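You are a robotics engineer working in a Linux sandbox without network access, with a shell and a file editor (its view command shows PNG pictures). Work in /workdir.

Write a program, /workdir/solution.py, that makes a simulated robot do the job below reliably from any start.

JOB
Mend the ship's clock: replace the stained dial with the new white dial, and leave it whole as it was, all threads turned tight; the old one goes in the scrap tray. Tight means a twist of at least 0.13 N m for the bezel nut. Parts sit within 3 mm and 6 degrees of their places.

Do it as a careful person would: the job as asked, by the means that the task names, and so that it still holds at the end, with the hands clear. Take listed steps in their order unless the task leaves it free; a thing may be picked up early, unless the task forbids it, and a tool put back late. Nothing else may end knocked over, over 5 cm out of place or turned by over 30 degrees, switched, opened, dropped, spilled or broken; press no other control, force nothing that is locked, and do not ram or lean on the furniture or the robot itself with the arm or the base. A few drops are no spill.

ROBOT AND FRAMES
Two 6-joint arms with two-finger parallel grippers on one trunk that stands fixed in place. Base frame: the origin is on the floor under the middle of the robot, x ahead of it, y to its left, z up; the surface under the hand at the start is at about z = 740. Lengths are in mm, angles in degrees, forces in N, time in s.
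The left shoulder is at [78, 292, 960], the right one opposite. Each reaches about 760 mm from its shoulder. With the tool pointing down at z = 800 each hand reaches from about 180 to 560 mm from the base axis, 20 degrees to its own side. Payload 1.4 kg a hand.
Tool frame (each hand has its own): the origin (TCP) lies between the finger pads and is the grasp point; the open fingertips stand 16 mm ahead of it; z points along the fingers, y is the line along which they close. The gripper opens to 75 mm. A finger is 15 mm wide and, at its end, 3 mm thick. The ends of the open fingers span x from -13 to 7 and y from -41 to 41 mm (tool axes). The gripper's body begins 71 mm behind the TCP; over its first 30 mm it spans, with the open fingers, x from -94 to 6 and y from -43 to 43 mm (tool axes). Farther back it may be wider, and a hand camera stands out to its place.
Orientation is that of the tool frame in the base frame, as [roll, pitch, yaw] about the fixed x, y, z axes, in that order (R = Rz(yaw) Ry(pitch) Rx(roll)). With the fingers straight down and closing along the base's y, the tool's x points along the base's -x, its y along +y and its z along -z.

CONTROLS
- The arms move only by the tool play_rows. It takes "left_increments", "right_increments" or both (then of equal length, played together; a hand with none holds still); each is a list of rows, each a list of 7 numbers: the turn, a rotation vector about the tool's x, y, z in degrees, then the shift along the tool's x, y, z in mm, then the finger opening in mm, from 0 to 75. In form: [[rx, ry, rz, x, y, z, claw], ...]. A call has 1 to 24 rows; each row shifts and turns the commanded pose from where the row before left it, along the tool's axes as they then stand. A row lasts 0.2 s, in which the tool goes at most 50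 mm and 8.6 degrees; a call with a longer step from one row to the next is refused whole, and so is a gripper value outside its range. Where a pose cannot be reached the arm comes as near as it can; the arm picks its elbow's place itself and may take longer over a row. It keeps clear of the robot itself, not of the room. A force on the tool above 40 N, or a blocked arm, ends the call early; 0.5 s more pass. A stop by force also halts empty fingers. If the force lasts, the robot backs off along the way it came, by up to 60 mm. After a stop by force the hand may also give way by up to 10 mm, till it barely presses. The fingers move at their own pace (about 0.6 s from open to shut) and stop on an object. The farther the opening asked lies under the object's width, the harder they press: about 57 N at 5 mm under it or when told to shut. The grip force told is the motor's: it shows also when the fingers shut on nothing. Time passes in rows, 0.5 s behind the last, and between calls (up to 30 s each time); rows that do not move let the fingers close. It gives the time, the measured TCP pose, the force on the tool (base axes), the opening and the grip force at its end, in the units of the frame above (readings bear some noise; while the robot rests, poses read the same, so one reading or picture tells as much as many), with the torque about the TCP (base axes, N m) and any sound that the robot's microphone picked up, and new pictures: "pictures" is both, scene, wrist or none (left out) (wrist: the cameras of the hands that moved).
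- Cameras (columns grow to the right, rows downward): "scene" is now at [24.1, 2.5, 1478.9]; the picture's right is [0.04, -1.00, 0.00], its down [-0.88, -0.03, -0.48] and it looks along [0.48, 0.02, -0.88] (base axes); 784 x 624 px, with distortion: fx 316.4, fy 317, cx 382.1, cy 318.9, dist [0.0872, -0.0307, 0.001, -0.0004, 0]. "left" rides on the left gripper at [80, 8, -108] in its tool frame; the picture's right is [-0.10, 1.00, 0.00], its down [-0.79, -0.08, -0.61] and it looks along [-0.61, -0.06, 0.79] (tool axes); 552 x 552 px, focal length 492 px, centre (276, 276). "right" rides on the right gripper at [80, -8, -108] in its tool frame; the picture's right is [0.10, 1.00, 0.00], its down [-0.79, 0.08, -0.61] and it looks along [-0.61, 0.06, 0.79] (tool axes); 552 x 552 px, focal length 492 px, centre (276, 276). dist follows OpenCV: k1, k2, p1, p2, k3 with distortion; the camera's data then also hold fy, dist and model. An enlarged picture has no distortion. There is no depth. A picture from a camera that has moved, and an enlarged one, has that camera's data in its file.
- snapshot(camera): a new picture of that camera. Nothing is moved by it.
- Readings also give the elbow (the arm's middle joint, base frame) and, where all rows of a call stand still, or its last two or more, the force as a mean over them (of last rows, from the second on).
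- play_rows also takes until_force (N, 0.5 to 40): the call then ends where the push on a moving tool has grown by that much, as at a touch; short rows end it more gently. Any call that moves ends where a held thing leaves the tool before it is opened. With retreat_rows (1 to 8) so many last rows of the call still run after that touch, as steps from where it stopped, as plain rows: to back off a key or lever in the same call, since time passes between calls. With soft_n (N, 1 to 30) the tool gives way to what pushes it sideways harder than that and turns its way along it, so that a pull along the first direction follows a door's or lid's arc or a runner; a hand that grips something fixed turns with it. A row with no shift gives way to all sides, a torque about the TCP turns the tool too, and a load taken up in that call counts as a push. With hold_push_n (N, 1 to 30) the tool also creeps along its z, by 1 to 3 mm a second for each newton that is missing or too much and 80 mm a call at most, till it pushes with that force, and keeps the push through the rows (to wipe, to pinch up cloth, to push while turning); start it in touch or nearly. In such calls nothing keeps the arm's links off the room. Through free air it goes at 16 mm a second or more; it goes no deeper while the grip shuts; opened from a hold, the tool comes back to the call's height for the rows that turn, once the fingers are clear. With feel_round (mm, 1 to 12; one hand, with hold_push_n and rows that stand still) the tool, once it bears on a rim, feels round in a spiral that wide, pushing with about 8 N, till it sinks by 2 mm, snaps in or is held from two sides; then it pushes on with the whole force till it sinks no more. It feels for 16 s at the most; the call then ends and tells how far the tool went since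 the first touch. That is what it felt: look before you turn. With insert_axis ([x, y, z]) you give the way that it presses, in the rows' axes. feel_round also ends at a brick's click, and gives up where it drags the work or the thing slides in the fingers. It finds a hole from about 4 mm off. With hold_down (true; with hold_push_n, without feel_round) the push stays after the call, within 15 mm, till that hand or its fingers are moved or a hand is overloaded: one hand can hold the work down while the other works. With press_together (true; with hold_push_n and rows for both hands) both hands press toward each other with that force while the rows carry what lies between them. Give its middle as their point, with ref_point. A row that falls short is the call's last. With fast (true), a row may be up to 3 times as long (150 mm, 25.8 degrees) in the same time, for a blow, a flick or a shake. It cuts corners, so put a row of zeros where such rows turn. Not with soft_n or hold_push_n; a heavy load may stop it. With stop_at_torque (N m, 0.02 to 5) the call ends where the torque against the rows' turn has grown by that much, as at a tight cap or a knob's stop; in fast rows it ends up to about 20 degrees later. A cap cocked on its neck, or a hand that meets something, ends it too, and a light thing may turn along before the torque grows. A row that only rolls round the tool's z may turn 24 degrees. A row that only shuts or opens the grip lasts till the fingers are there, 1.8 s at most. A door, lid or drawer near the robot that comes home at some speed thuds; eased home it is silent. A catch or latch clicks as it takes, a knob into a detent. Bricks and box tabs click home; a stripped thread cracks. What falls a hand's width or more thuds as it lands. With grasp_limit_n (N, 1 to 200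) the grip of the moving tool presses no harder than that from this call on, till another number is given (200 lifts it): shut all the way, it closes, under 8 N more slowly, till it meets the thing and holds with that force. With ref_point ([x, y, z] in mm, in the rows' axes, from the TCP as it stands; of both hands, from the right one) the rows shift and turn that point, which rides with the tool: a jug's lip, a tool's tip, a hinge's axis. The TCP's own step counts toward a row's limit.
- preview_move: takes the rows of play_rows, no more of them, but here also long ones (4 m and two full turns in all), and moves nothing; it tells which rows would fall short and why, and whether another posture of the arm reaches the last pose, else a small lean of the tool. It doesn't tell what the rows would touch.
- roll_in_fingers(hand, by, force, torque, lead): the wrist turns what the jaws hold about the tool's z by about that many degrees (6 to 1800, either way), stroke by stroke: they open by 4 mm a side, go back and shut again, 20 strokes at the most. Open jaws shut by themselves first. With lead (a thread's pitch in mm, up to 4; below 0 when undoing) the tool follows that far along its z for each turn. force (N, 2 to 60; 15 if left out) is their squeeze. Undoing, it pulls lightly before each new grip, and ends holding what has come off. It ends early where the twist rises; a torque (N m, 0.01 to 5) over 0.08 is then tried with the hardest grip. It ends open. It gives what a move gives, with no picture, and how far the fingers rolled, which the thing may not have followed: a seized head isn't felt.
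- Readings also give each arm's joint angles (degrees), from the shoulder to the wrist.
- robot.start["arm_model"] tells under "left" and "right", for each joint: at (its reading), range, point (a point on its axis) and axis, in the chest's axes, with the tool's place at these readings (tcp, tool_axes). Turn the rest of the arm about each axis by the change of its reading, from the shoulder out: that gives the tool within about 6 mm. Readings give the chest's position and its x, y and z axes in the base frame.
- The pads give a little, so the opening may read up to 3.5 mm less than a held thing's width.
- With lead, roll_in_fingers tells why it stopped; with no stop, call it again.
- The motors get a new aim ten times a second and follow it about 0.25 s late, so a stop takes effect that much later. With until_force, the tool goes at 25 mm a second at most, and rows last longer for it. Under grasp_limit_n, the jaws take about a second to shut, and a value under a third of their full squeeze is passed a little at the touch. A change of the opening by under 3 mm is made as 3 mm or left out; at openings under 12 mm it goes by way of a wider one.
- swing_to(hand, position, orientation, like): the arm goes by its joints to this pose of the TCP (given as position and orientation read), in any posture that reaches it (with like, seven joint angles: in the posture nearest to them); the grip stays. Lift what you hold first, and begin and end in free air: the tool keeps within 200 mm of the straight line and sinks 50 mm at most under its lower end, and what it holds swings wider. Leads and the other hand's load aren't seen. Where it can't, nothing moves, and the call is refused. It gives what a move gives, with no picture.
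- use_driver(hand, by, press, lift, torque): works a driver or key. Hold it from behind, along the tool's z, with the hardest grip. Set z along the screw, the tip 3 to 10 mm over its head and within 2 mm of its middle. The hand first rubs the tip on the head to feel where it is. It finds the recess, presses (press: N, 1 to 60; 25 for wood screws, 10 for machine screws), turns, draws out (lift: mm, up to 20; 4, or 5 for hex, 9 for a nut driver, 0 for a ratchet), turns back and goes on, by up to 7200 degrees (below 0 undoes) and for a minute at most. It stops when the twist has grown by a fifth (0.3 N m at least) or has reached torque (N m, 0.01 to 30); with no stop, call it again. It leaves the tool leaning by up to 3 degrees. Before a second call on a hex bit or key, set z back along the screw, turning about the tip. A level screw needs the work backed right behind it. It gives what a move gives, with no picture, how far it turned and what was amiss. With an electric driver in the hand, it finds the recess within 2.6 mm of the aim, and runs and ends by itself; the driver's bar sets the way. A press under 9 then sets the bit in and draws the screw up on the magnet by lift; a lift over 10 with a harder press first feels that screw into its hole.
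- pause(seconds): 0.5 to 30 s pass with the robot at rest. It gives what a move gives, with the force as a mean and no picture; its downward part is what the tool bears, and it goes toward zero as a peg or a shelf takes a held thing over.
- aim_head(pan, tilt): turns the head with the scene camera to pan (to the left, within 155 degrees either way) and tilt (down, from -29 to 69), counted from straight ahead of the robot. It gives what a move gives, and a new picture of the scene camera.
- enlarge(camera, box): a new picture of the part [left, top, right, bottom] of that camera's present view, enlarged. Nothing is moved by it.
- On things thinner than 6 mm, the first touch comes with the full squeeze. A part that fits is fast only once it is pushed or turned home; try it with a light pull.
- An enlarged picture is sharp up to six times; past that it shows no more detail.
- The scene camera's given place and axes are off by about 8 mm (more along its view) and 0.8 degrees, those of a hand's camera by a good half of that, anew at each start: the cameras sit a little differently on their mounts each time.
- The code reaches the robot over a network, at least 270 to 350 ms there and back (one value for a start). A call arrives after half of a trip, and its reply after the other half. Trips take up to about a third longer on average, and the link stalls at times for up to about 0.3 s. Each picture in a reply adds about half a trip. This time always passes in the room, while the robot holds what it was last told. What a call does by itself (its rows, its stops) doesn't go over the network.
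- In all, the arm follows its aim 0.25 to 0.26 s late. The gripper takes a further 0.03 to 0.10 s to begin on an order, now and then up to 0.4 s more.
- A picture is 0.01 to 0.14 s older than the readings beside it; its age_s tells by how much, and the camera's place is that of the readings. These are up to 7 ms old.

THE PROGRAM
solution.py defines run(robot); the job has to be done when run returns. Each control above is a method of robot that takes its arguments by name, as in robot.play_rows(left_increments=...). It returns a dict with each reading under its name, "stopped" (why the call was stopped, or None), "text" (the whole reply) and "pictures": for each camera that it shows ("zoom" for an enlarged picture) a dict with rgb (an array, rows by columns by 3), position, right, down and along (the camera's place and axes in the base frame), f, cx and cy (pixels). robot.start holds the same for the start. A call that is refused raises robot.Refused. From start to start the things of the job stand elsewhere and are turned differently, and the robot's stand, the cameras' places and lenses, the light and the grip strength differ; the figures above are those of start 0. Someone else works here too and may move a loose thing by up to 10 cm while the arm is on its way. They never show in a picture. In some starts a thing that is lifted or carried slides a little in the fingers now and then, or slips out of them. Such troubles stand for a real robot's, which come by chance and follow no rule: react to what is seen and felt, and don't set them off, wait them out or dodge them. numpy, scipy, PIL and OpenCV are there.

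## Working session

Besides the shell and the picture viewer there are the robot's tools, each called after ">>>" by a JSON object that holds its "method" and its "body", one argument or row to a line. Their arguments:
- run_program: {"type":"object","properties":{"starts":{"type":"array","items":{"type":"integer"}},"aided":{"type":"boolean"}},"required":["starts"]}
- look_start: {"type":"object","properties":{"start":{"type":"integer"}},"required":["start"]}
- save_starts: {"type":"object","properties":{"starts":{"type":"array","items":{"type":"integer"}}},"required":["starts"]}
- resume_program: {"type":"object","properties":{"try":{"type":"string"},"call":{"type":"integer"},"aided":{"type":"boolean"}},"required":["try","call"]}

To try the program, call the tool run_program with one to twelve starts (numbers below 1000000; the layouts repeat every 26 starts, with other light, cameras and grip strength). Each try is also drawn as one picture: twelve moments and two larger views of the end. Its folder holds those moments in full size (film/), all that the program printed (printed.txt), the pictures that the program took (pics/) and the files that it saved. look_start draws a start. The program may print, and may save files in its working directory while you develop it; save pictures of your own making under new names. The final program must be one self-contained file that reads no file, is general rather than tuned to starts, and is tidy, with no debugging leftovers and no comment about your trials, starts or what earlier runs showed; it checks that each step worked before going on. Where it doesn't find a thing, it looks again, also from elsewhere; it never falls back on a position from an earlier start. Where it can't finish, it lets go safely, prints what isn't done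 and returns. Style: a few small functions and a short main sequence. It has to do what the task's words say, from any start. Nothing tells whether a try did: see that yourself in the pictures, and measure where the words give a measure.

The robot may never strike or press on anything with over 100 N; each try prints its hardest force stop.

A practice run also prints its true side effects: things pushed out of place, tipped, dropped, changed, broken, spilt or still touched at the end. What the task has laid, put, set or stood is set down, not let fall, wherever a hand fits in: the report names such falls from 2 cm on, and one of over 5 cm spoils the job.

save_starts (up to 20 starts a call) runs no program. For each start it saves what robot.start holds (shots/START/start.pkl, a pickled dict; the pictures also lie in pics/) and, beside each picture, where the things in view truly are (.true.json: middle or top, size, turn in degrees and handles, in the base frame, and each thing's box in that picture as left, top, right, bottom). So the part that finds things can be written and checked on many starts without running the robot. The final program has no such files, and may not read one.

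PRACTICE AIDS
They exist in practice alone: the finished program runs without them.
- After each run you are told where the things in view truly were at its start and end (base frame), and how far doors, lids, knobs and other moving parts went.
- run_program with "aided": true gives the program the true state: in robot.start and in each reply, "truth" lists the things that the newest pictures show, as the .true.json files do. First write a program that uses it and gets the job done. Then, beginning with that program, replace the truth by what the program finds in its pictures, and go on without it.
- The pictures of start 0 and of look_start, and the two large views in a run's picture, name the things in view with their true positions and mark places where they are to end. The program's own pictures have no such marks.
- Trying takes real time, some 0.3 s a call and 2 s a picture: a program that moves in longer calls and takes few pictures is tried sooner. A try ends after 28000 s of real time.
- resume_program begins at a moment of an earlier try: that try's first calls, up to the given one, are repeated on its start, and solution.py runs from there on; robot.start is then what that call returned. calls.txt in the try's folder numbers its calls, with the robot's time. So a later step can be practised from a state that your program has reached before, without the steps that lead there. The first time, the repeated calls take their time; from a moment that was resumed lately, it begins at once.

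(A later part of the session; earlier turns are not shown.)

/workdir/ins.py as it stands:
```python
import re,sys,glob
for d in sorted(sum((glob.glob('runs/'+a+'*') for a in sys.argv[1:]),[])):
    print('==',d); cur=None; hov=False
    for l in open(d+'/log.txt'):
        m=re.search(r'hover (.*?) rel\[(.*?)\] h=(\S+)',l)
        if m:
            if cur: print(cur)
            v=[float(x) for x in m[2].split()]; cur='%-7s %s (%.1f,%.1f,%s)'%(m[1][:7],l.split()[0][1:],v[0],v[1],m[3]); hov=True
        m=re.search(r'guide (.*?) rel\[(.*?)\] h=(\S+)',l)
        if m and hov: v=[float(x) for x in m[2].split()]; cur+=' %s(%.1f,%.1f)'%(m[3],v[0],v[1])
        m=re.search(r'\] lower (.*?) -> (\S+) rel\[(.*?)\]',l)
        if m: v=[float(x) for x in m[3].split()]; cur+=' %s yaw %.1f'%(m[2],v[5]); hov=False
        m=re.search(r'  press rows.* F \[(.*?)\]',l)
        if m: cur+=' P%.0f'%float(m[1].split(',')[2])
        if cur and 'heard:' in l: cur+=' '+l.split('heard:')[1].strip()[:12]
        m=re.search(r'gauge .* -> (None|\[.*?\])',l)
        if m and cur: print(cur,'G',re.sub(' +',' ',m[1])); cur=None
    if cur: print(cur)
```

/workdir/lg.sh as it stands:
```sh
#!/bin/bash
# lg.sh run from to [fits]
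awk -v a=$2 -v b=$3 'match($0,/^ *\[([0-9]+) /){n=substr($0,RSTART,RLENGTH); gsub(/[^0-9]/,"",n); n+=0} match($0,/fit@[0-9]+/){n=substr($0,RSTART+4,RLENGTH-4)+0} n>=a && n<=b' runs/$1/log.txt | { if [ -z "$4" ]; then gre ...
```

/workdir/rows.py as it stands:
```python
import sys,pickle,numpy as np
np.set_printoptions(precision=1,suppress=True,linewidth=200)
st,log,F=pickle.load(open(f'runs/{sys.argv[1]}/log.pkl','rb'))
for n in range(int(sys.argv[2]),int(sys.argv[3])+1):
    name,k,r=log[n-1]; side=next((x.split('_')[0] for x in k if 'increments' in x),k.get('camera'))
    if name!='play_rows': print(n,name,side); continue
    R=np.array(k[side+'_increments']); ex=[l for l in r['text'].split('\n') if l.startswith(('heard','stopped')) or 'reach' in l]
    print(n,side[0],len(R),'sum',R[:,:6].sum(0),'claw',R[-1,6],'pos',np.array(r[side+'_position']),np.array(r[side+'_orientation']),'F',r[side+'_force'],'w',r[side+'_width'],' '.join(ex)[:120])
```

>>> {"method": "run_program", "body": {
  "starts": [8,3,6,1,4,17],
  "aided": true
}}

```text
start 8: the program ran to its end; ended at 1301 s after 511 calls; force stops 0; side effects: none; picture: runs/021_start8/film.png
truly, at the start (base frame, mm): clock case middle [373.0, 98.0, 783.0], turned -56.0 degrees; white dial middle [345.0, 285.0, 745.0], turned 19.0 degrees; glazed bezel middle [360.0, 89.0, 800.0], turned -56.0 degrees; hour hand middle [368.0, 105.0, 792.0], turned -56.0 degrees; minute hand middle [382.0, 87.0, 800.0], turned -56.0 degrees; bezel nut middle [432.0, 63.0, 822.0], turned -56.0 degrees; bezel nut middle [364.0, 165.0, 822.0], turned -56.0 degrees; bezel nut middle [309.0, 55.0, 822.0], turned -56.0 degrees; stained dial middle [370.0, 96.0, 789.0], turned -56.0 degrees; scrap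 tray top [430.0, -182.0, 744.0], turned -90.0 degrees; scrap tray middle [430.0, -182.0, 748.0], turned -90.0 degrees; ship clock leaflet middle [655.0, 151.0, 873.0], turned -78.0 degrees; red lock knob middle [288.0, 522.0, 746.0], turned -90.0 degrees
truly, at the end (base frame, mm): clock case middle [370.0, 99.0, 783.0], turned -57.0 degrees; white dial middle [367.0, 97.0, 789.0], turned -57.0 degrees; glazed bezel middle [358.0, 91.0, 800.0], turned -57.0 degrees; hour hand middle [366.0, 106.0, 792.0], turned -57.0 degrees; minute hand middle [380.0, 88.0, 800.0], turned -57.0 degrees; bezel nut middle [429.0, 63.0, 822.0], turned -7.0 degrees; bezel nut middle [363.0, 167.0, 822.0], turned 121.0 degrees; bezel nut middle [306.0, 57.0, 822.0], turned 101.0 degrees; stained dial middle [428.0, -184.0, 749.0], turned -45.0 degrees; scrap tray top [430.0, -182.0, 744.0], turned -90.0 degrees; red lock knob middle [288.0, 522.0, 746.0], turned -90.0 degrees; steel clamp nut middle [230.0, 522.0, 747.0], turned -90.0 degrees; rest saddle middle [367.0, 524.0, 759.0], turned -90.0 degrees; tailstock middle [458.0, 519.0, 780.0], turned -90.0 degrees; tail runner middle [300.0, 632.0, 766.0], turned -90.0 degrees; scrap tray middle [430.0, -182.0, 748.0], turned -90.0 degrees
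ALL DONE
calls 511 sim 1301.1 real 4550

start 3: the program ran to its end; ended at 560 s after 278 calls; force stops 0; side effects: none; picture: runs/021_start3/film.png
truly, at the start (base frame, mm): clock case middle [390.0, 44.0, 783.0], turned -43.0 degrees; white dial middle [395.0, 244.0, 745.0], turned 92.0 degrees; glazed bezel middle [380.0, 33.0, 800.0], turned -43.0 degrees; hour hand middle [384.0, 50.0, 792.0], turned -43.0 degrees; minute hand middle [402.0, 36.0, 800.0], turned -43.0 degrees; bezel nut middle [456.0, 24.0, 822.0], turned -43.0 degrees; bezel nut middle [366.0, 108.0, 822.0], turned -43.0 degrees; bezel nut middle [338.0, -12.0, 822.0], turned -43.0 degrees; stained dial middle [388.0, 41.0, 789.0], turned -43.0 degrees; scrap tray top [530.0, -182.0, 744.0], turned -90.0 degrees; scrap tray middle [530.0, -182.0, 748.0], turned -90.0 degrees
truly, at the end (base frame, mm): clock case middle [390.0, 44.0, 783.0], turned -43.0 degrees; white dial middle [395.0, 244.0, 745.0], turned 92.0 degrees; glazed bezel middle [380.0, 33.0, 800.0], turned -43.0 degrees; hour hand middle [384.0, 50.0, 792.0], turned -43.0 degrees; minute hand middle [402.0, 36.0, 800.0], turned -43.0 degrees; bezel nut middle [401.0, 42.0, 814.0], turned 157.0 degrees; bezel nut middle [366.0, 108.0, 822.0], turned -43.0 degrees; bezel nut middle [338.0, -12.0, 822.0], turned -43.0 degrees; stained dial middle [388.0, 41.0, 789.0], turned -43.0 degrees; scrap tray top [530.0, -182.0, 744.0], turned -90.0 degrees; steel clamp nut middle [330.0, 522.0, 747.0], turned -90.0 degrees; red lock knob middle [388.0, 522.0, 746.0], turned -90.0 degrees; rest saddle middle [467.0, 524.0, 759.0], turned -90.0 degrees; tail runner middle [400.0, 632.0, 766.0], turned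 -90.0 degrees; scrap tray middle [530.0, -182.0, 748.0], turned -90.0 degrees; tailstock middle [558.0, 519.0, 780.0], turned -90.0 degrees
GAVE UP unscrew has failed for the bezel nut
calls 278 sim 559.8 real 1078

start 6: the program ran to its end; ended at 1678 s after 655 calls; force stops 0; side effects: none; picture: runs/021_start6/film.png
truly, at the start (base frame, mm): clock case middle [273.0, 100.0, 783.0], turned -96.0 degrees; white dial middle [399.0, -74.0, 745.0], turned 17.0 degrees; glazed bezel middle [258.0, 102.0, 800.0], turned -96.0 degrees; hour hand middle [274.0, 109.0, 792.0], turned -96.0 degrees; minute hand middle [273.0, 86.0, 800.0], turned -96.0 degrees; bezel nut middle [296.0, 36.0, 822.0], turned -96.0 degrees; bezel nut middle [309.0, 158.0, 822.0], turned -96.0 degrees; bezel nut middle [197.0, 109.0, 822.0], turned -96.0 degrees; stained dial middle [269.0, 101.0, 789.0], turned -96.0 degrees; scrap tray top [430.0, -232.0, 744.0], turned -90.0 degrees; red lock knob middle [288.0, 472.0, 746.0], turned -90.0 degrees; rest saddle middle [366.0, 474.0, 759.0], turned -90.0 degrees; steel clamp nut middle [230.0, 472.0, 747.0], turned -90.0 degrees; scrap tray middle [430.0, -232.0, 748.0], turned -90.0 degrees; tailstock middle [458.0, 469.0, 780.0], turned -90.0 degrees; tail runner middle [300.0, 582.0, 766.0], turned -90.0 degrees
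truly, at the end (base frame, mm): clock case middle [272.0, 102.0, 783.0], turned -98.0 degrees; white dial middle [268.0, 102.0, 789.0], turned -98.0 degrees; glazed bezel middle [256.0, 104.0, 800.0], turned -98.0 degrees; hour hand middle [273.0, 110.0, 792.0], turned -99.0 degrees; minute hand middle [272.0, 87.0, 800.0], turned -97.0 degrees; bezel nut middle [293.0, 37.0, 822.0], turned -25.0 degrees; bezel nut middle [310.0, 159.0, 822.0], turned 74.0 degrees; bezel nut middle [196.0, 113.0, 822.0], turned -22.0 degrees; stained dial middle [434.0, -235.0, 749.0], turned -141.0 degrees; scrap tray top [430.0, -232.0, 744.0], turned -90.0 degrees; red lock knob middle [288.0, 472.0, 746.0], turned -90.0 degrees; steel clamp nut middle [230.0, 472.0, 747.0], turned -90.0 degrees; rest saddle middle [366.0, 474.0, 759.0], turned -90.0 degrees; tail runner middle [300.0, 582.0, 766.0], turned -90.0 degrees; tailstock middle [458.0, 469.0, 780.0], turned -90.0 degrees; scrap tray middle [430.0, -232.0, 748.0], turned -90.0 degrees
ALL DONE
calls 655 sim 1677.9 real 6715

start 1: the program ran to its end; ended at 1244 s after 515 calls; force stops 0; side effects: none; picture: runs/021_start1/film.png
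truly, at the start (base frame, mm): clock case middle [487.0, 65.0, 783.0], turned -110.0 degrees; white dial middle [491.0, 292.0, 745.0], turned -86.0 degrees; glazed bezel middle [472.0, 70.0, 800.0], turned -110.0 degrees; hour hand middle [490.0, 73.0, 792.0], turned -110.0 degrees; minute hand middle [484.0, 51.0, 800.0], turned -110.0 degrees; bezel nut middle [494.0, -3.0, 822.0], turned -110.0 degrees; bezel nut middle [536.0, 113.0, 822.0], turned -110.0 degrees; bezel nut middle [415.0, 91.0, 822.0], turned -110.0 degrees; stained dial middle [483.0, 66.0, 789.0], turned -110.0 degrees; scrap tray top [419.0, -141.0, 744.0], turned -83.0 degrees; steel clamp nut middle [280.0, 472.0, 747.0], turned -90.0 degrees; tail runner middle [350.0, 582.0, 766.0], turned -90.0 degrees; red lock knob middle [338.0, 472.0, 746.0], turned -90.0 degrees; rest saddle middle [417.0, 474.0, 759.0], turned -90.0 degrees; black drill chuck middle [278.0, 687.0, 766.0], turned 10.0 degrees; scrap tray middle [419.0, -141.0, 748.0], turned -83.0 degrees
truly, at the end (base frame, mm): clock case middle [487.0, 65.0, 783.0], turned -110.0 degrees; white dial middle [484.0, 66.0, 789.0], turned -110.0 degrees; glazed bezel middle [337.0, 188.0, 756.0], turned -47.0 degrees; hour hand middle [490.0, 73.0, 792.0], turned -111.0 degrees; minute hand middle [309.0, -13.0, 744.0], turned -88.0 degrees; bezel nut middle [388.0, -6.0, 746.0], turned -32.0 degrees; bezel nut middle [355.0, 72.0, 746.0], turned -105.0 degrees; bezel nut middle [481.0, 191.0, 746.0], turned 90.0 degrees; stained dial middle [422.0, -146.0, 749.0], turned -114.0 degrees; scrap tray top [419.0, -141.0, 744.0], turned -83.0 degrees; steel clamp nut middle [280.0, 472.0, 747.0], turned -90.0 degrees; red lock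 knob middle [338.0, 472.0, 746.0], turned -90.0 degrees; rest saddle middle [417.0, 474.0, 759.0], turned -90.0 degrees; tail runner middle [350.0, 582.0, 766.0], turned -90.0 degrees; tailstock middle [508.0, 469.0, 780.0], turned -90.0 degrees; scrap tray middle [419.0, -141.0, 748.0], turned -83.0 degrees
GAVE UP install has failed for the minute hand
calls 515 sim 1243.5 real 3967

start 4: the program ran to its end; ended at 1291 s after 510 calls; force stops 0; side effects: none; picture: runs/021_start4/film.png
truly, at the start (base frame, mm): clock case middle [324.0, -9.0, 783.0], turned -130.0 degrees; white dial middle [431.0, 179.0, 745.0], turned -179.0 degrees; glazed bezel middle [313.0, 0.0, 800.0], turned -130.0 degrees; hour hand middle [330.0, -3.0, 792.0], turned -130.0 degrees; minute hand middle [317.0, -22.0, 800.0], turned -130.0 degrees; bezel nut middle [308.0, -76.0, 822.0], turned -130.0 degrees; bezel nut middle [387.0, 18.0, 822.0], turned -130.0 degrees; bezel nut middle [266.0, 40.0, 822.0], turned -130.0 degrees; stained dial middle [322.0, -7.0, 789.0], turned -130.0 degrees; scrap tray top [480.0, -232.0, 744.0], turned -90.0 degrees; scrap tray middle [480.0, -232.0, 748.0], turned -90.0 degrees
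truly, at the end (base frame, mm): clock case middle [324.0, -10.0, 783.0], turned -130.0 degrees; white dial middle [322.0, -7.0, 789.0], turned -130.0 degrees; glazed bezel middle [313.0, 0.0, 800.0], turned -130.0 degrees; hour hand middle [330.0, -3.0, 792.0], turned -129.0 degrees; minute hand middle [317.0, -22.0, 800.0], turned -130.0 degrees; bezel nut middle [308.0, -76.0, 822.0], turned 6.0 degrees; bezel nut middle [387.0, 18.0, 822.0], turned 28.0 degrees; bezel nut middle [266.0, 39.0, 822.0], turned -1.0 degrees; stained dial middle [488.0, -232.0, 749.0], turned -152.0 degrees; scrap tray top [480.0, -232.0, 744.0], turned -90.0 degrees; steel clamp nut middle [280.0, 472.0, 747.0], turned -90.0 degrees; red lock knob middle [338.0, 472.0, 746.0], turned -90.0 degrees; rest saddle middle [417.0, 474.0, 759.0], turned -90.0 degrees; tail runner middle [350.0, 582.0, 766.0], turned -90.0 degrees; tailstock middle [508.0, 469.0, 780.0], turned -90.0 degrees; scrap tray middle [480.0, -232.0, 748.0], turned -90.0 degrees
ALL DONE
calls 510 sim 1291.3 real 4164

start 17: the program ran to its end; ended at 1718 s after 684 calls; force stops 0; side effects: none; picture: runs/021_start17/film.png
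truly, at the start (base frame, mm): clock case middle [489.0, 79.0, 783.0], turned -141.0 degrees; white dial middle [480.0, 332.0, 745.0], turned -134.0 degrees; glazed bezel middle [479.0, 91.0, 800.0], turned -141.0 degrees; hour hand middle [495.0, 85.0, 792.0], turned -141.0 degrees; minute hand middle [479.0, 68.0, 800.0], turned -141.0 degrees; bezel nut middle [459.0, 17.0, 822.0], turned -141.0 degrees; bezel nut middle [555.0, 94.0, 822.0], turned -141.0 degrees; bezel nut middle [441.0, 139.0, 822.0], turned -141.0 degrees; stained dial middle [486.0, 82.0, 789.0], turned -141.0 degrees; scrap tray top [530.0, -182.0, 744.0], turned -90.0 degrees; scrap tray middle [530.0, -182.0, 748.0], turned -90.0 degrees; red lock knob middle [388.0, 522.0, 746.0], turned -90.0 degrees; rest saddle middle [466.0, 524.0, 759.0], turned -90.0 degrees; ship clock leaflet middle [747.0, 59.0, 873.0], turned -83.0 degrees; tailstock middle [558.0, 519.0, 780.0], turned -90.0 degrees
truly, at the end (base frame, mm): clock case middle [489.0, 79.0, 783.0], turned -141.0 degrees; white dial middle [486.0, 82.0, 789.0], turned -142.0 degrees; glazed bezel middle [479.0, 91.0, 800.0], turned -142.0 degrees; hour hand middle [495.0, 85.0, 792.0], turned -141.0 degrees; minute hand middle [479.0, 68.0, 800.0], turned -141.0 degrees; bezel nut middle [460.0, 17.0, 822.0], turned -106.0 degrees; bezel nut middle [555.0, 95.0, 822.0], turned -92.0 degrees; bezel nut middle [441.0, 139.0, 822.0], turned 34.0 degrees; stained dial middle [525.0, -182.0, 749.0], turned 171.0 degrees; scrap tray top [530.0, -182.0, 744.0], turned -90.0 degrees; steel clamp nut middle [330.0, 522.0, 747.0], turned -90.0 degrees; red lock knob middle [388.0, 522.0, 746.0], turned -90.0 degrees; rest saddle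 middle [466.0, 524.0, 759.0], turned -90.0 degrees; tail runner middle [400.0, 632.0, 766.0], turned -90.0 degrees; tailstock middle [558.0, 519.0, 780.0], turned -90.0 degrees; scrap tray middle [530.0, -182.0, 748.0], turned -90.0 degrees
ALL DONE
calls 684 sim 1717.4 real 6999
```

```bash
cd /workdir; for s in 8 3 6 1 4 17; do echo == $s; grep -E "^[a-z_]+: |GAVE|left the tool|thud|REFUS" runs/021_start$s/log.txt | cut -c1-120; done; python ins.py 021 | cut -c1-260
```

```text
== 8
== 3
   [37 play_rows] stopped in row 4 (left hand): the held thing left the tool; the commanded pose is now the measured one
unscrew: stopped in row 4 (left hand): the held thing left the tool; the commanded pose is now the measured one
unscrew: the bezel nut is lost
unscrew: the bezel nut is lost
unscrew: the bezel nut is lost
unscrew: the bezel nut is lost
unscrew: the bezel nut is lost
[277 555s 1073r] GAVE UP unscrew has failed for the bezel nut
== 6
   [72 play_rows] stopped in row 24 (left hand): the held thing left the tool; the commanded pose is now the measured on
unscrew: stopped in row 24 (left hand): the held thing left the tool; the commanded pose is now the measured one
   [219 play_rows] stopped in row 6 (right hand): the held thing left the tool; the commanded pose is now the measured o
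install: stopped in row 6 (right hand): the held thing left the tool; the commanded pose is now the measured one
== 1
install: the minute hand does not snap on
install: the minute hand does not snap on
install: the minute hand does not snap on
install: the minute hand does not snap on
install: the minute hand does not snap on
install: the minute hand does not snap on
[508 1221s 3899r] GAVE UP install has failed for the minute hand
== 4
install: the white dial is not in the fingers
== 17
unscrew: the clock is not in its place
install: the hour hand does not snap on
install: the hour hand does not snap on
install: the minute hand does not snap on
== runs/021_start1
white d 206 (-1.0,0.4,23.1) 13.8(-0.3,-0.1) 6.4(-0.2,-0.3) 0.3(-0.2,0.4) True yaw -0.0 G [ 0.02 0.03 0.43 0.45 -0.33 -0.22]
hour ha 241 (-0.1,2.1,14.4) 7.1(0.1,0.3) 1.8(0.1,0.3) True yaw -0.3 P6 P8 P11 P13 P15 P16 snap P20 G [-0.16 0.42 0.45 -0.29 0.39 -0.1 ]
minute  279 (-0.1,-0.3,8.4) 2.7(-0.6,-0.3) True yaw 1.6 P3 P6 P8 P12 P14 P16 P18 P21 P23 P25
minute  322 (-0.8,-0.6,6.3) 2.8(-0.5,-0.2) True yaw 0.8 P4 P8 P9 P11 P13 P16 P20 P21 P23 P26
minute  365 (-1.2,0.8,6.3) 2.5(-0.6,-0.3) True yaw 0.6 P4 P8 P10 P11 P14 P16 P18 P21 P23 P26
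minute  408 (-0.4,-0.1,7.2) 2.7(-0.6,-0.3) True yaw 0.5 P3 P8 P8 P11 P14 P15 P17 P20 P22 P24
minute  451 (0.3,-0.0,9.6) 2.3(-0.5,-0.2) True yaw 0.0 P5 P5 P8 P11 P14 P16 P18 P21 P22 P26
minute  494 (0.2,-0.0,9.7) 3.2(-0.4,-0.1) True yaw 0.5 P3 P6 P8 P12 P13 P15 P17 P20 P22 P25
== runs/021_start17
white d 214 (0.2,-1.2,21.4) 13.6(-0.3,0.0) 5.8(0.4,-0.8) 0.0(-0.1,0.6) True yaw 0.0 G [ 0.08 0.12 0.74 0.15 -0.37 -0.25]
hour ha 250 (-0.5,-0.5,16.4) 10.9(0.6,-0.8) 8.9(-0.4,-0.5) 2.7(-0.8,0.1) True yaw 16.0 P2 P5 P8 P10 P12 P15 P15 P18 P20 P22
hour ha 300 (-0.0,0.3,19.9) 10.6(-0.9,-0.3) 2.3(-1.0,-0.0) True yaw 0.6 P5 P7 P10 P11 P15 P17 P20 P21 P23 snap P27 G [-0.9 0.63 -4.87 -0.17 -0.09 -0.55]
hour ha 358 (-1.9,0.5,19.3) 12.4(0.3,-0.1) 5.4(-0.3,-0.5) 4.0(0.0,-0.2) True yaw -1.1 P4 P8 P9 P12 P14 P16 P20 snap P22 pop G [ 0.32 -0.44 0.54 -0.22 0.42 0.19]
minute  401 (-0.9,-1.0,6.4) 6.9(-3.2,-0.2) 7.0(-3.2,0.3) False yaw 0.8
minute  419 (-1.1,-0.8,8.0) 3.3(-0.6,0.3) True yaw 1.5 P3 P7 P10 P13 P15 P19 P20 P22 P24 snap, snap P28 pop
minute  462 (-1.1,0.1,10.1) 6.2(-0.3,1.0) 3.5(-0.4,0.7) True yaw -0.1 P5 P8 snap P10 G [ 0.7 0.15 -0.69 0.36 1.01 -0.42]
bezel   496 (0.8,-1.0,19.6) 13.6(0.0,-1.5) 4.9(-0.5,-1.1) 2.4(-0.2,-0.4) True yaw 0.2 G [ 0.01 0.13 -0.37 0.16 -0.09 -0.26]
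bezel n 531 (-0.0,-1.7,5.0) -0.3(0.3,0.6) True yaw 34.1 G [-0.51 0.21 3.71 -0.27 -0.26 0.02]
bezel n 586 (-0.5,-1.8,6.3) -1.0(-0.0,1.0) True yaw -42.3 G [-0.08 0.74 3.6 -0.47 -0.62 -0.06]
bezel n 649 (0.4,-0.3,7.0) -0.0(0.2,0.2) True yaw -103.2 G [ 0.06 0.36 4.32 -0.51 0.23 -0.01]
== runs/021_start3
== runs/021_start4
white d 214 (1.0,0.7,20.9) 10.7(-0.3,0.6) 1.7(0.4,-0.0) True yaw 0.3 G [-0.08 0.52 0.42 -0.47 -0.35 0.57]
hour ha 246 (1.0,0.3,18.7) 15.1(-4.0,-0.4) 15.1(-4.0,-0.4) False yaw -0.2
hour ha 264 (-1.8,-1.5,14.5) 5.8(-0.4,-0.0) 1.3(-0.0,0.2) True yaw 0.3 P8 P9 P12 P15 P18 snap P21 G [ 0.2 0.12 -0.91 0.35 -0.14 0.52]
minute  301 (0.1,-0.4,8.5) 5.5(0.8,0.7) 2.0(0.6,0.1) True yaw 0.6 P8 P12 P16 P18 snap P20 G [-0.48 -0.33 -0.95 0.34 0.37 -0.31]
bezel   337 (-0.6,-0.6,19.1) 10.0(-0.0,-0.3) 2.7(0.4,-0.1) True yaw -0.6 G [ 0.4 0.25 0.04 -0.11 -0.18 -0.31]
bezel n 368 (1.3,-0.8,6.7) 0.3(-0.1,-0.5) True yaw -109.2 G [-0.44 -0.39 4.85 0.18 0.04 0.09]
bezel n 422 (0.3,-0.1,6.1) -0.1(0.1,0.0) True yaw -110.6 G [ 0.26 0.03 4.79 -0.03 -0.06 0. ]
bezel n 475 (0.2,1.3,7.3) -0.3(-0.4,-0.7) True yaw -121.0 G [-0.13 -0.48 4.19 0.41 -0.72 -0.37]
== runs/021_start6
white d 244 (-0.5,0.7,20.4) 10.7(-0.9,-0.9) 1.6(-0.1,0.2) True yaw -0.0 G [ 0.28 0.3 -0.34 -0.42 0.22 0.03]
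hour ha 276 (0.6,1.4,19.5) 13.9(0.9,0.6) 2.7(-0.7,0.1) True yaw -0.6 P3 P4 P8 P10 P13 P15 snap P17 G [ 0.19 -0. -0.79 -0.52 -0.3 -0.54]
minute  315 (1.3,-0.2,9.1) 7.2(-4.4,-2.1) 7.1(-4.4,-2.0) False yaw 0.2
minute  333 (-0.6,0.8,8.6) 2.7(-0.9,-0.0) True yaw 0.9 P7 snap P11 G [ 0.03 -0.27 0.04 0.05 0.33 1.3 ]
bezel   363 (0.1,0.3,20.1) 16.5(-0.9,2.0) 13.0(-3.9,1.8) 13.6(-4.4,3.4) False yaw 2.1
bezel   386 (2.0,-0.5,22.3) 16.7(2.7,-1.1) 15.4(2.0,-1.3) 11.5(2.2,-1.1) 9.3(1.8,-0.6) 7.0(1.2,-0.5) 5.8(0.5,-0.2) False yaw 0.2
bezel   422 (1.4,0.2,19.0) 15.2(0.8,-0.9) 3.3(0.5,-0.8) 1.5(-0.2,-0.1) True yaw 0.3 G [ 0.14 -0.15 0.21 -0.03 -0.27 -0.73]
bezel n 457 (1.2,1.8,9.5) -0.4(0.6,-1.4) True yaw -131.8 G [ 0.72 -0.95 3.94 0.14 0.42 0.13]
bezel n 517 (-0.6,0.1,7.9) 0.0(0.4,1.1) True yaw -112.9 G [ 0.4 0.79 5.16 -0.71 0.35 -0.16]
bezel n 571 (0.7,-1.1,6.8) 5.3(0.0,-3.8) 5.2(0.5,-3.8) False yaw -16.8
bezel n 589 (-0.4,0.6,8.2) 0.1(-0.1,0.1) True yaw -17.2 G [-0.32 -0.07 5.28 -0.39 0.13 0.01]
== runs/021_start8
white d 196 (-1.3,-0.2,20.2) 10.7(0.2,-1.3) 3.8(-0.3,0.0) 0.2(0.0,0.6) True yaw -0.2 G [-0.39 -0.22 0.12 0.25 -0.33 -0.32]
hour ha 231 (0.3,1.6,16.7) 6.7(-0.4,0.1) 1.5(-0.2,-0.3) True yaw 0.2 P7 P10 P14 P17 snap P20 G [-0.1 -0.11 0.35 0.26 0.45 0.15]
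minute  268 (-0.1,0.3,8.7) 6.6(-3.5,1.1) 6.7(-3.3,0.8) False yaw 0.2
minute  286 (-1.0,-0.2,8.8) 2.3(-0.2,-0.2) True yaw 0.5 P6 P9 P13 P15 P20 snap P21 G [ 0.2 -0.26 -0.08 0.45 0.76 -0.1 ]
bezel   319 (2.6,-0.4,22.1) 18.1(5.3,-1.8) 18.7(5.4,-2.4) False yaw -1.7
bezel   338 (-0.2,1.0,18.7) 10.1(0.3,0.4) 1.0(-0.3,0.2) True yaw -0.1 G [-0.1 -0.01 0.2 -0.02 -0.06 -0.11]
bezel n 369 (-0.6,1.5,8.2) -0.4(0.7,-0.3) True yaw -164.5 G [-0.14 0.1 5.26 -0.05 -0.35 0.01]
bezel n 423 (-0.6,-0.5,7.4) 0.6(-0.6,0.0) True yaw -105.7 G [-0.39 0.06 5.53 -0.03 -0.45 0.03]
bezel n 476 (-0.0,-0.7,8.5) -0.5(0.4,-0.1) True yaw -106.0 G [-0.07 0.02 4.87 0.21 0.09 -0.02]
```

```bash
cd /workdir; W=220 ./lg.sh 021_start3 25 90 1 | head -70
```

```text
 fit@26 q=0.69 n=1026 [-0. 0.07 0.02 0.07 -0.03 0.02 -0.19 -0.13 -0.02]
 fit@26 q=0.70 n=1026 [-0.02 0.7 0.34 0.02 0.02 -0.08 -0.22 -0.16 -0.03]
 fit@31 q=0.69 n=979 [-0.01 0.12 0.01 0. -0.09 0.18 0.06 0.11 -0. ]
 fit@31 q=0.70 n=978 [-0.09 1.24 0.06 -0. -0.01 0.01 -0.01 0.08 -0. ]
[34] comes_off bezel nut -> True rel[-0.19 0.58 8.38 0.1 0.09 2.21] h=8.4 tip [461.59 24.53 91.66] head 76.2 z [1.41 6.96] aim-read [-0.71 -2.09 8.29] F [-0.4, 0.6, -1.9] w 18.3 58.9
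[35] lift rows 4 [1.37 1.51 30.06 0.27 0.19 2.33] h=30.1 F [-1.3, 1.5, -0.9]
[35] lift bezel nut rel[1.37 1.51 30.06 0.27 0.19 2.33] h=30.1 tip [463.36 24.15 113.35] head 76.3 z [1.44 7.15] aim-read [-1.87 0.15 0.33] F [-1.3, 1.5, -0.9] w 18.3 59.0
 fit@36 q=0.59 n=76 [-0.02 0.75 -2.57 -0.01 0.26 0.03]
 [37 play_rows] stopped in row 4 (left hand): the held thing left the tool
unscrew: stopped in row 4 (left hand): the held thing left the tool
 fit@39 q=0.95 n=105 [5.69 0.61 -3.81 0.06 0.21 0.26]
 fit@40 q=0.79 n=1340 [-0. -0.43 0.07 0.34 -0.07 -0.55 0.23 0.36 -0.06]
 fit@42 q=0.76 n=356 [-0.02 0.03 -0.01 -0.15 0.27 0.22 0.11 0.09 -0. ]
 fit@42 q=0.76 n=358 [-0.15 0.84 -0.7 -0.06 0.28 0.17 0.03 0.06 -0.02]
 fit@43 q=0.30 n=104 [0.01 -0.19 -0.06 -3.63 -0.13 -0.22]
[43] gauge bezel nut -> None tip [449.59 31.33 143.58] head -37.9 z [4.56 -3.02] aim-read [-2.37 2.3 -6.33] F [-3.04, 1.18, -0.1] w 74.5 0.1
 fit@47 q=0.30 n=105 [0.03 28.09 -34.44 0.6 0.05 0.08]
[47] visit bezel nut -> False
 fit@49 q=0.24 n=105 [0. -8.82 -21.67 -1.45 -0.01 -0.03]
[49] visit bezel nut -> False
 fit@51 q=0.21 n=106 [0. 21.09 46.38 -0.26 -0.03 -0.02]
[51] visit bezel nut -> False
 fit@53 q=0.37 n=105 [-0.1 62.38 20.54 1.04 -0.06 -0.02]
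[53] visit bezel nut -> False
 fit@56 q=0.39 n=105 [0.04 -36.6 -28.14 -0.63 0.02 0.08]
[56] visit bezel nut -> False
 fit@58 q=0.30 n=105 [-0.01 -48.14 15.13 1.87 0.01 -0.06]
[58] visit bezel nut -> False
 fit@61 q=0.24 n=105 [0.04 21.22 70.76 1.32 -0.03 0. ]
[61] visit bezel nut -> False
 fit@63 q=0.04 n=105 [-0. -5.55 -20.16 0.02 0.01 0. ]
[63] visit bezel nut -> False
 fit@65 q=0.03 n=104 [0. -13.03 -29.35 -0.28 0. 0. ]
[65] visit bezel nut -> False
 fit@67 q=0.32 n=105 [0.01 -26.48 11.89 -0.88 -0.01 -0.04]
[67] visit bezel nut -> False
 fit@69 q=0.31 n=105 [-0.06 43.16 5.18 0.44 0.04 0.05]
[69] visit bezel nut -> False
 fit@71 q=0.32 n=105 [-0.01 50.06 17.02 1.35 -0. -0. ]
[71] visit bezel nut -> False
 fit@73 q=0.33 n=106 [-0.04 32.03 48.89 -0.01 0.01 -0.02]
[73] visit bezel nut -> False
 fit@76 q=0.34 n=105 [0.08 -39.15 48.65 1.84 0. -0.09]
[76] visit bezel nut -> False
 fit@78 q=0.26 n=105 [-0.03 43.78 64.78 0.33 -0.03 0. ]
[78] visit bezel nut -> False
 fit@80 q=0.26 n=105 [-0.12 14.3 -6.65 1.48 0.08 0.08]
[80] visit bezel nut -> False
 fit@82 q=0.17 n=105 [-0.01 41.91 -37.93 -0.08 -0.04 -0. ]
[82] visit bezel nut -> False
 fit@85 q=0.22 n=106 [-0.02 33.88 59.8 0.42 -0.03 0.03]
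[85] visit bezel nut -> False
unscrew: the bezel nut is lost
 fit@87 q=0.90 n=105 [5.65 0.53 -3.64 0.08 0.21 0.23]
 fit@88 q=0.79 n=1337 [0.02 -0.16 0.04 0.18 -0.2 -0.35 -0.02 -0.17 -0.01]
 fit@90 q=0.77 n=365 [0.03 0.02 -0.02 -0.12 0.26 0.18 0.05 0.17 -0.13]
 fit@90 q=0.76 n=365 [-0.49 0.99 -1.01 -0.09 0.26 0.13 -0.03 0.05 -0.02]
```

```bash
cd /workdir; W=230 ./lg.sh 021_start17 232 385 | grep -v "press rows" | cut -c1-210 | head -90; python rows.py 021_start17 372 384 | cut -c1-200
```

```text
[237] touch tip [519.99 229.71 -0.71] head -9.4 z [-0.09 -0.16] aim-read [0.66 2.18 -4.04] F [1.6, -1.0, 2.3] w 23.1 0.1
[238] take hour hand rel[48.12 132.34 -47.81 0.04 0.03 -24.9 ] h=-47.8 tip [521. 230.55 -0.82] head -9.4 z [0.06 0.12] aim-read [-0.44 1.08 -3.94] F [3.15, -1.04, 1.89] w 10.9 56.5
[239] lift rows 7 [47.4 132.42 -34.01 0.07 0.43 -24.69] h=-34.0 F [-0.4, 0.7, -0.8]
[240] lift rows 19 [47.45 131.72 -16.9 -0.13 0.34 -24.65] h=-16.9 F [-0.1, 0.2, -0.1]
[240] lift hour hand rel[47.45 131.72 -16.9 -0.13 0.34 -24.65] h=-16.9 tip [520.39 229.87 30.07] head -9.2 z [-0.26 -0.02] aim-read [0.67 1.44 4.9 ] F [-0.1, 0.2, -0.1] w 10.9 56.5
[247] guide hour hand rel[0.92 0.42 24.23 0.46 -0.24 0.03] h=24.3 tip [486.79 95.31 71.21] head 18.6 z [-0.34 0.95] aim-read [-1.47 1.14 2.54] F [2.3, -0.4, 0.4] w 10.9 56.7
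[250] guide hour hand rel[-0.46 -0.46 16.31 -0.16 -0.23 -8.22] h=16.4 tip [485.23 94.32 63.28] head 18.6 z [-0.56 0.53] aim-read [-0.68 1.32 3.82] F [-2.1, 1.3, -1.8] w 10.9 56.9
[250] hover hour hand rel[-0.46 -0.46 16.31 -0.16 -0.23 -8.22] h=16.4 tip [485.23 94.32 63.28] head 18.6 z [-0.56 0.53] aim-read [-0.68 1.32 3.82] F [-2.1, 1.3, -1.8] w 10.9 56.9
[254] guide hour hand rel[0.55 -0.81 10.89 1.43 -0. -28.96] h=10.9 tip [486.27 94.23 57.88] head 26.4 z [-0.54 2.26] aim-read [-1.41 1.93 0.79] F [-3.3, 1.3, 0.2] w 10.9 56.9
[258] guide hour hand rel[-0.36 -0.5 8.88 3.03 0.33 7.12] h=8.9 tip [485.32 94.52 55.89] head 34.2 z [-1.29 3.65] aim-read [-0.44 2.09 0.24] F [-4.1, 1.1, -0.5] w 10.9 57.4
[262] guide hour hand rel[-0.85 0.13 2.65 3.28 0.23 15.97] h=2.7 tip [484.78 95.12 49.66] head 34.4 z [-1.56 3.9 ] aim-read [0.13 1.41 2.66] F [-3.3, 1.6, -1.9] w 10.9 57.1
[262] lower hour hand -> True rel[-0.85 0.13 2.65 3.28 0.23 15.97] h=2.7 tip [484.78 95.12 49.66] head 34.4 z [-1.56 3.9 ] aim-read [0.13 1.41 2.66] F [-3.3, 1.6, -1.9] w 10.9 57.1
install: the hour hand does not snap on
[273] lift rows 20 [1.24 -4.18 18.72 1.31 -0.27 15.28] h=18.9 F [-2.7, 1.3, -0.9]
[273] lift hour hand rel[1.24 -4.18 18.72 1.31 -0.27 15.28] h=18.9 tip [487.3 91.02 65.73] head 33.7 z [-0.6 2.13] aim-read [-1.9 0.46 -1.24] F [-2.7, 1.3, -0.9] w 10.9 57.6
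[277] release hour hand
[280] visit hour hand -> True
[287] touch tip [534.63 234.95 1.11] head -10.2 z [8.72 -1.58] aim-read [-1.03 3.06 -7.14] F [-0.3, -0.4, 2.2] w 23.1 0.1
[288] take hour hand rel[61.77 137.07 -47.05 -0.05 -0.42 -25.87] h=-46.9 tip [535.61 236.32 0.88] head -10.1 z [9.05 -1.44] aim-read [-1.93 1.66 -6.94] F [1.53, -0.63, 2.56] w 10.9 56.8
[289] lift rows 7 [60.62 137.7 -29.93 0.08 -0.03 -25.76] h=-29.9 F [1.2, 0.8, -0.9]
[290] lift rows 20 [62.03 136.04 -9.47 -0.15 -0.52 -25.89] h=-9.2 F [7.0, -1.4, 0.1]
[290] lift hour hand rel[62.03 136.04 -9.47 -0.15 -0.52 -25.89] h=-9.2 tip [535.97 235.32 38.46] head -10.2 z [9.13 -1.55] aim-read [-0.09 2.22 1.5 ] F [7.0, -1.4, 0.1] w 10.9 57.1
[297] guide hour hand rel[1.56 -0.41 27.14 -0.44 -0.13 0.24] h=27.2 tip [489.96 95.25 75.04] head 18.8 z [7.99 3.25] aim-read [-0.65 2.28 1.4 ] F [-0.5, 0.7, -0.3] w 10.9 57.4
[300] guide hour hand rel[-0.02 0.26 19.85 -0.49 0.05 0.28] h=19.9 tip [488.35 95.8 67.74] head 18.7 z [7.76 3.4 ] aim-read [-0.66 1.89 -0.61] F [-1.7, -0.5, -0.4] w 10.9 57.5
[300] hover hour hand rel[-0.02 0.26 19.85 -0.49 0.05 0.28] h=19.9 tip [488.35 95.8 67.74] head 18.7 z [7.76 3.4 ] aim-read [-0.66 1.89 -0.61] F [-1.7, -0.5, -0.4] w 10.9 57.5
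[304] guide hour hand rel[-0.88 -0.26 10.55 -0.7 1.09 0.41] h=10.6 tip [487.55 95.19 58.42] head 18.3 z [7.46 3.23] aim-read [-0.3 2.01 -0.03] F [0.1, -1.3, 1.0] w 10.9 57.1
[308] guide hour hand rel[-0.99 -0.03 2.32 -0.97 1.02 0.57] h=2.3 tip [487.44 95.36 50.21] head 17.9 z [7.83 2.95] aim-read [0.03 1.85 -0.69] F [-1.8, 0.4, -0.1] w 10.9 56.7
[308] lower hour hand -> True rel[-0.99 -0.03 2.32 -0.97 1.02 0.57] h=2.3 tip [487.44 95.36 50.21] head 17.9 z [7.83 2.95] aim-read [0.03 1.85 -0.69] F [-1.8, 0.4, -0.1] w 10.9 56.7
 [318 play_rows] heard: snap
install: the hour hand does not snap on
[319] lift rows 21 [-1.8 0.35 2.25 -0.71 1.62 -0. ] h=2.3 F [-3.6, 2.2, -5.1]
[320] lift rows 18 [-2.09 1.08 2.87 -0.28 2. 0.3 ] h=2.9 F [-0.8, 1.0, -6.9]
[321] lift rows 17 [-2.11 0.72 2.85 -0.38 1.98 0.31] h=2.8 F [0.3, -0.2, -6.9]
[322] lift rows 17 [-2.44 0.95 2.58 -0.31 2.1 0.22] h=2.6 F [-7.2, 3.5, -7.4]
[323] lift rows 17 [-1.88 0.57 3.22 -0.46 1.86 0.31] h=3.2 F [3.3, -1.5, -6.6]
[324] lift rows 17 [-1.87 0.56 3.25 -0.38 1.98 0.42] h=3.2 F [2.6, -1.0, -6.2]
[325] lift rows 17 [-1.89 0.6 3.15 -0.38 1.98 0.29] h=3.1 F [1.3, -0.8, -6.2]
[326] lift rows 17 [-2.41 0.64 3.06 -0.4 2.08 0.32] h=3.1 F [-0.1, 0.8, -7.8]
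[327] lift rows 17 [-2.01 0.65 3.35 -0.38 1.98 0.36] h=3.4 F [2.3, -0.2, -6.9]
[335] gauge hour hand -> [-0.9 0.63 -4.87 -0.17 -0.09 -0.55] tip [486.26 93.07 137.8 ] head -25.5 z [4.65 -1.99] aim-read [0.68 1.27 3.77] F [-7.45, 3.5, -1.88] w 74.9 0.1
[342] touch tip [484.3 94.41 45.83] head 15.4 z [0.32 1.02] aim-read [-1.04 4.03 -5.59] F [3.3, -1.4, 3.0] w 22.8 0.2
[343] take hour hand rel[-0.04 0.23 0.2 0. -0. -0. ] h=0.2 tip [484.47 94.63 45.77] head 15.4 z [0.88 0.87] aim-read [-0.84 3.73 -5.59] F [1.55, -0.99, 2.24] w 10.9 57.4
[344] lift rows 7 [-1.78 1.27 2.11 0.71 1.14 0.26] h=2.1 F [-7.1, 2.7, -8.4]
[345] lift rows 17 [-1.65 1.21 2.62 0.9 1.26 0.8 ] h=2.6 F [-1.4, 0.9, -8.4]
[346] lift rows 17 [-2.05 1.31 3.06 0.95 1.48 0.7 ] h=3.1 F [-4.7, 1.7, -8.3]
 [347 play_rows] heard: pop
[348] lift rows 28 [0.58 -2.87 34.12 0.09 0.1 0.14] h=34.1 F [1.1, -0.8, -0.2]
[348] lift hour hand rel[0.58 -2.87 34.12 0.09 0.1 0.14] h=34.1 tip [485.37 91.61 79.68] head 15.5 z [0.77 0.96] aim-read [-1.39 2.59 0.02] F [1.1, -0.8, -0.2] w 10.9 57.3
[355] guide hour hand rel[2.41 -0.74 35.32 0.27 -1.94 -7.93] h=36.2 tip [487.02 94.22 80.9 ] head 17.5 z [2.69 1.59] aim-read [-1.11 2.58 1.21] F [-2.5, 0.7, -1.0] w 10.9 57.6
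[358] guide hour hand rel[-1.9 0.49 18.64 1.63 -1.34 7.45] h=19.3 tip [482.77 95.13 64.23] head 25.3 z [2. 3.16] aim-read [-0.59 2.43 0.25] F [0.0, -0.1, -0.5] w 10.9 56.8
[358] hover hour hand rel[-1.9 0.49 18.64 1.63 -1.34 7.45] h=19.3 tip [482.77 95.13 64.23] head 25.3 z [2. 3.16] aim-read [-0.59 2.43 0.25] F [0.0, -0.1, -0.5] w 10.9 56.8
[362] guide hour hand rel[0.34 -0.12 10.89 0.23 -3.38 0.37] h=12.4 tip [484.44 94.66 56.46] head 17.7 z [2.98 1.65] aim-read [-0.45 2.59 -0.14] F [-1.7, 0.6, -0.3] w 10.9 56.9
[366] guide hour hand rel[-0.28 -0.51 3.76 -0.08 -3.68 -0.01] h=5.4 tip [483.77 94.2 49.33] head 17.4 z [3.18 1.48] aim-read [-0.66 2.97 -0.26] F [-0.9, -0.6, -0.4] w 10.9 57.1
[370] guide hour hand rel[0.02 -0.23 2.19 -0.93 -4.12 -1.06] h=4.0 tip [483.89 94.09 47.74] head 17.5 z [3.8 1. ] aim-read [-0.38 3.98 -6.07] F [-1.9, 0.4, 2.1] w 10.9 56.9
[370] lower hour hand -> True rel[0.02 -0.23 2.19 -0.93 -4.12 -1.06] h=4.0 tip [483.89 94.09 47.74] head 17.5 z [3.8 1. ] aim-read [-0.38 3.98 -6.07] F [-1.9, 0.4, 2.1] w 10.9 56.9
 [378 play_rows] heard: snap
[378] press hour hand rel[0.4 -2.17 -3.44 -1.5 -4.01 -1.48] h=-1.7 tip [484.44 92.18 42.11] head 17.0 z [3.75 0.42] aim-read [-1.38 4.78 -64.57] F [-2.0, 2.6, 22.0] w 10.9 57.8
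 [379 play_rows] heard: pop
[380] release hour hand
[382] gauge hour hand -> [0.32 -0.44 0.54 -0.22 0.42 0.19] tip [491.89 90.22 69.86] head 17.6 z [4.86 0.47] aim-read [-2.03 1.79 1.03] F [-1.5, 0.5, 0.1] w 23.1 0.0
[382] DONE [('clock case', [489, 79, 783], -141, 0), ('hour hand', [495, 84, 793], -142, 0)] [484.45 94.6 787. 0. 0. 5.12]
[382] STEP 9 install minute hand
372 l 4 sum [ 0.  -0.  -0.   0.8  0.4  8. ] claw 0.0 pos [483.   77.  802.7] [-177.     5.6 -163.9] F [2.6, -1.3, 8.1] w 10.9 
373 l 4 sum [ 0.  -0.  -0.   0.8  0.4  8. ] claw 0.0 pos [483.2  77.6 802.3] [-176.9    5.5 -164. ] F [1.7, -0.6, 9.4] w 10.9 
374 l 4 sum [ 0.  -0.  -0.   0.8  0.4  8. ] claw 0.0 pos [483.   77.2 801.5] [-176.8    5.6 -164. ] F [1.9, -1.0, 11.5] w 10.9 
375 l 4 sum [ 0.  -0.  -0.   0.8  0.4  8. ] claw 0.0 pos [483.1  77.4 800.7] [-176.8    5.6 -164. ] F [-0.2, 0.7, 14.4] w 10.9 
376 l 4 sum [ 0.  -0.  -0.   0.8  0.4  8. ] claw 0.0 pos [483.3  77.1 800.2] [-176.6    5.5 -164.2] F [-0.2, 0.4, 16.5] w 10.9 
377 l 4 sum [ 0.  -0.  -0.   0.8  0.4  8. ] claw 0.0 pos [483.1  76.7 799. ] [-176.5    5.5 -164.2] F [-1.3, 1.0, 19.8] w 10.9 
378 l 4 sum [ 0.  -0.  -0.   0.8  0.4  8. ] claw 0.0 pos [483.3  76.5 798.3] [-176.5    5.4 -164.2] F [-2.0, 2.6, 22.0] w 10.9 heard: snap
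379 l 10 sum [  0.9   0.2   0.2  -5.8  -8.6 -63. ] claw 23.0 pos [486.8  73.2 808.5] [-176.     6.3 -164.1] F [-3.4, 2.0, 1.5] w 23.1 heard: pop
380 l 5 sum [  0.5  -0.9  -0.2  -7.   -5.  -30.2] claw 23.0 pos [489.7  72.4 827.3] [-176.1    6.4 -163.8] F [-1.5, 0.5, 0.1] w 23.1 
381 snapshot left
382 enlarge left
383 l 17 sum [   2.8    5.6   66.9  113.3 -164.    42.6] claw 23.0 pos [341.6 -63.5 786.6] [-179.2    3.7  129.2] F [-0.4, -0.3, 0.0] w 23.1 
384 enlarge left
```

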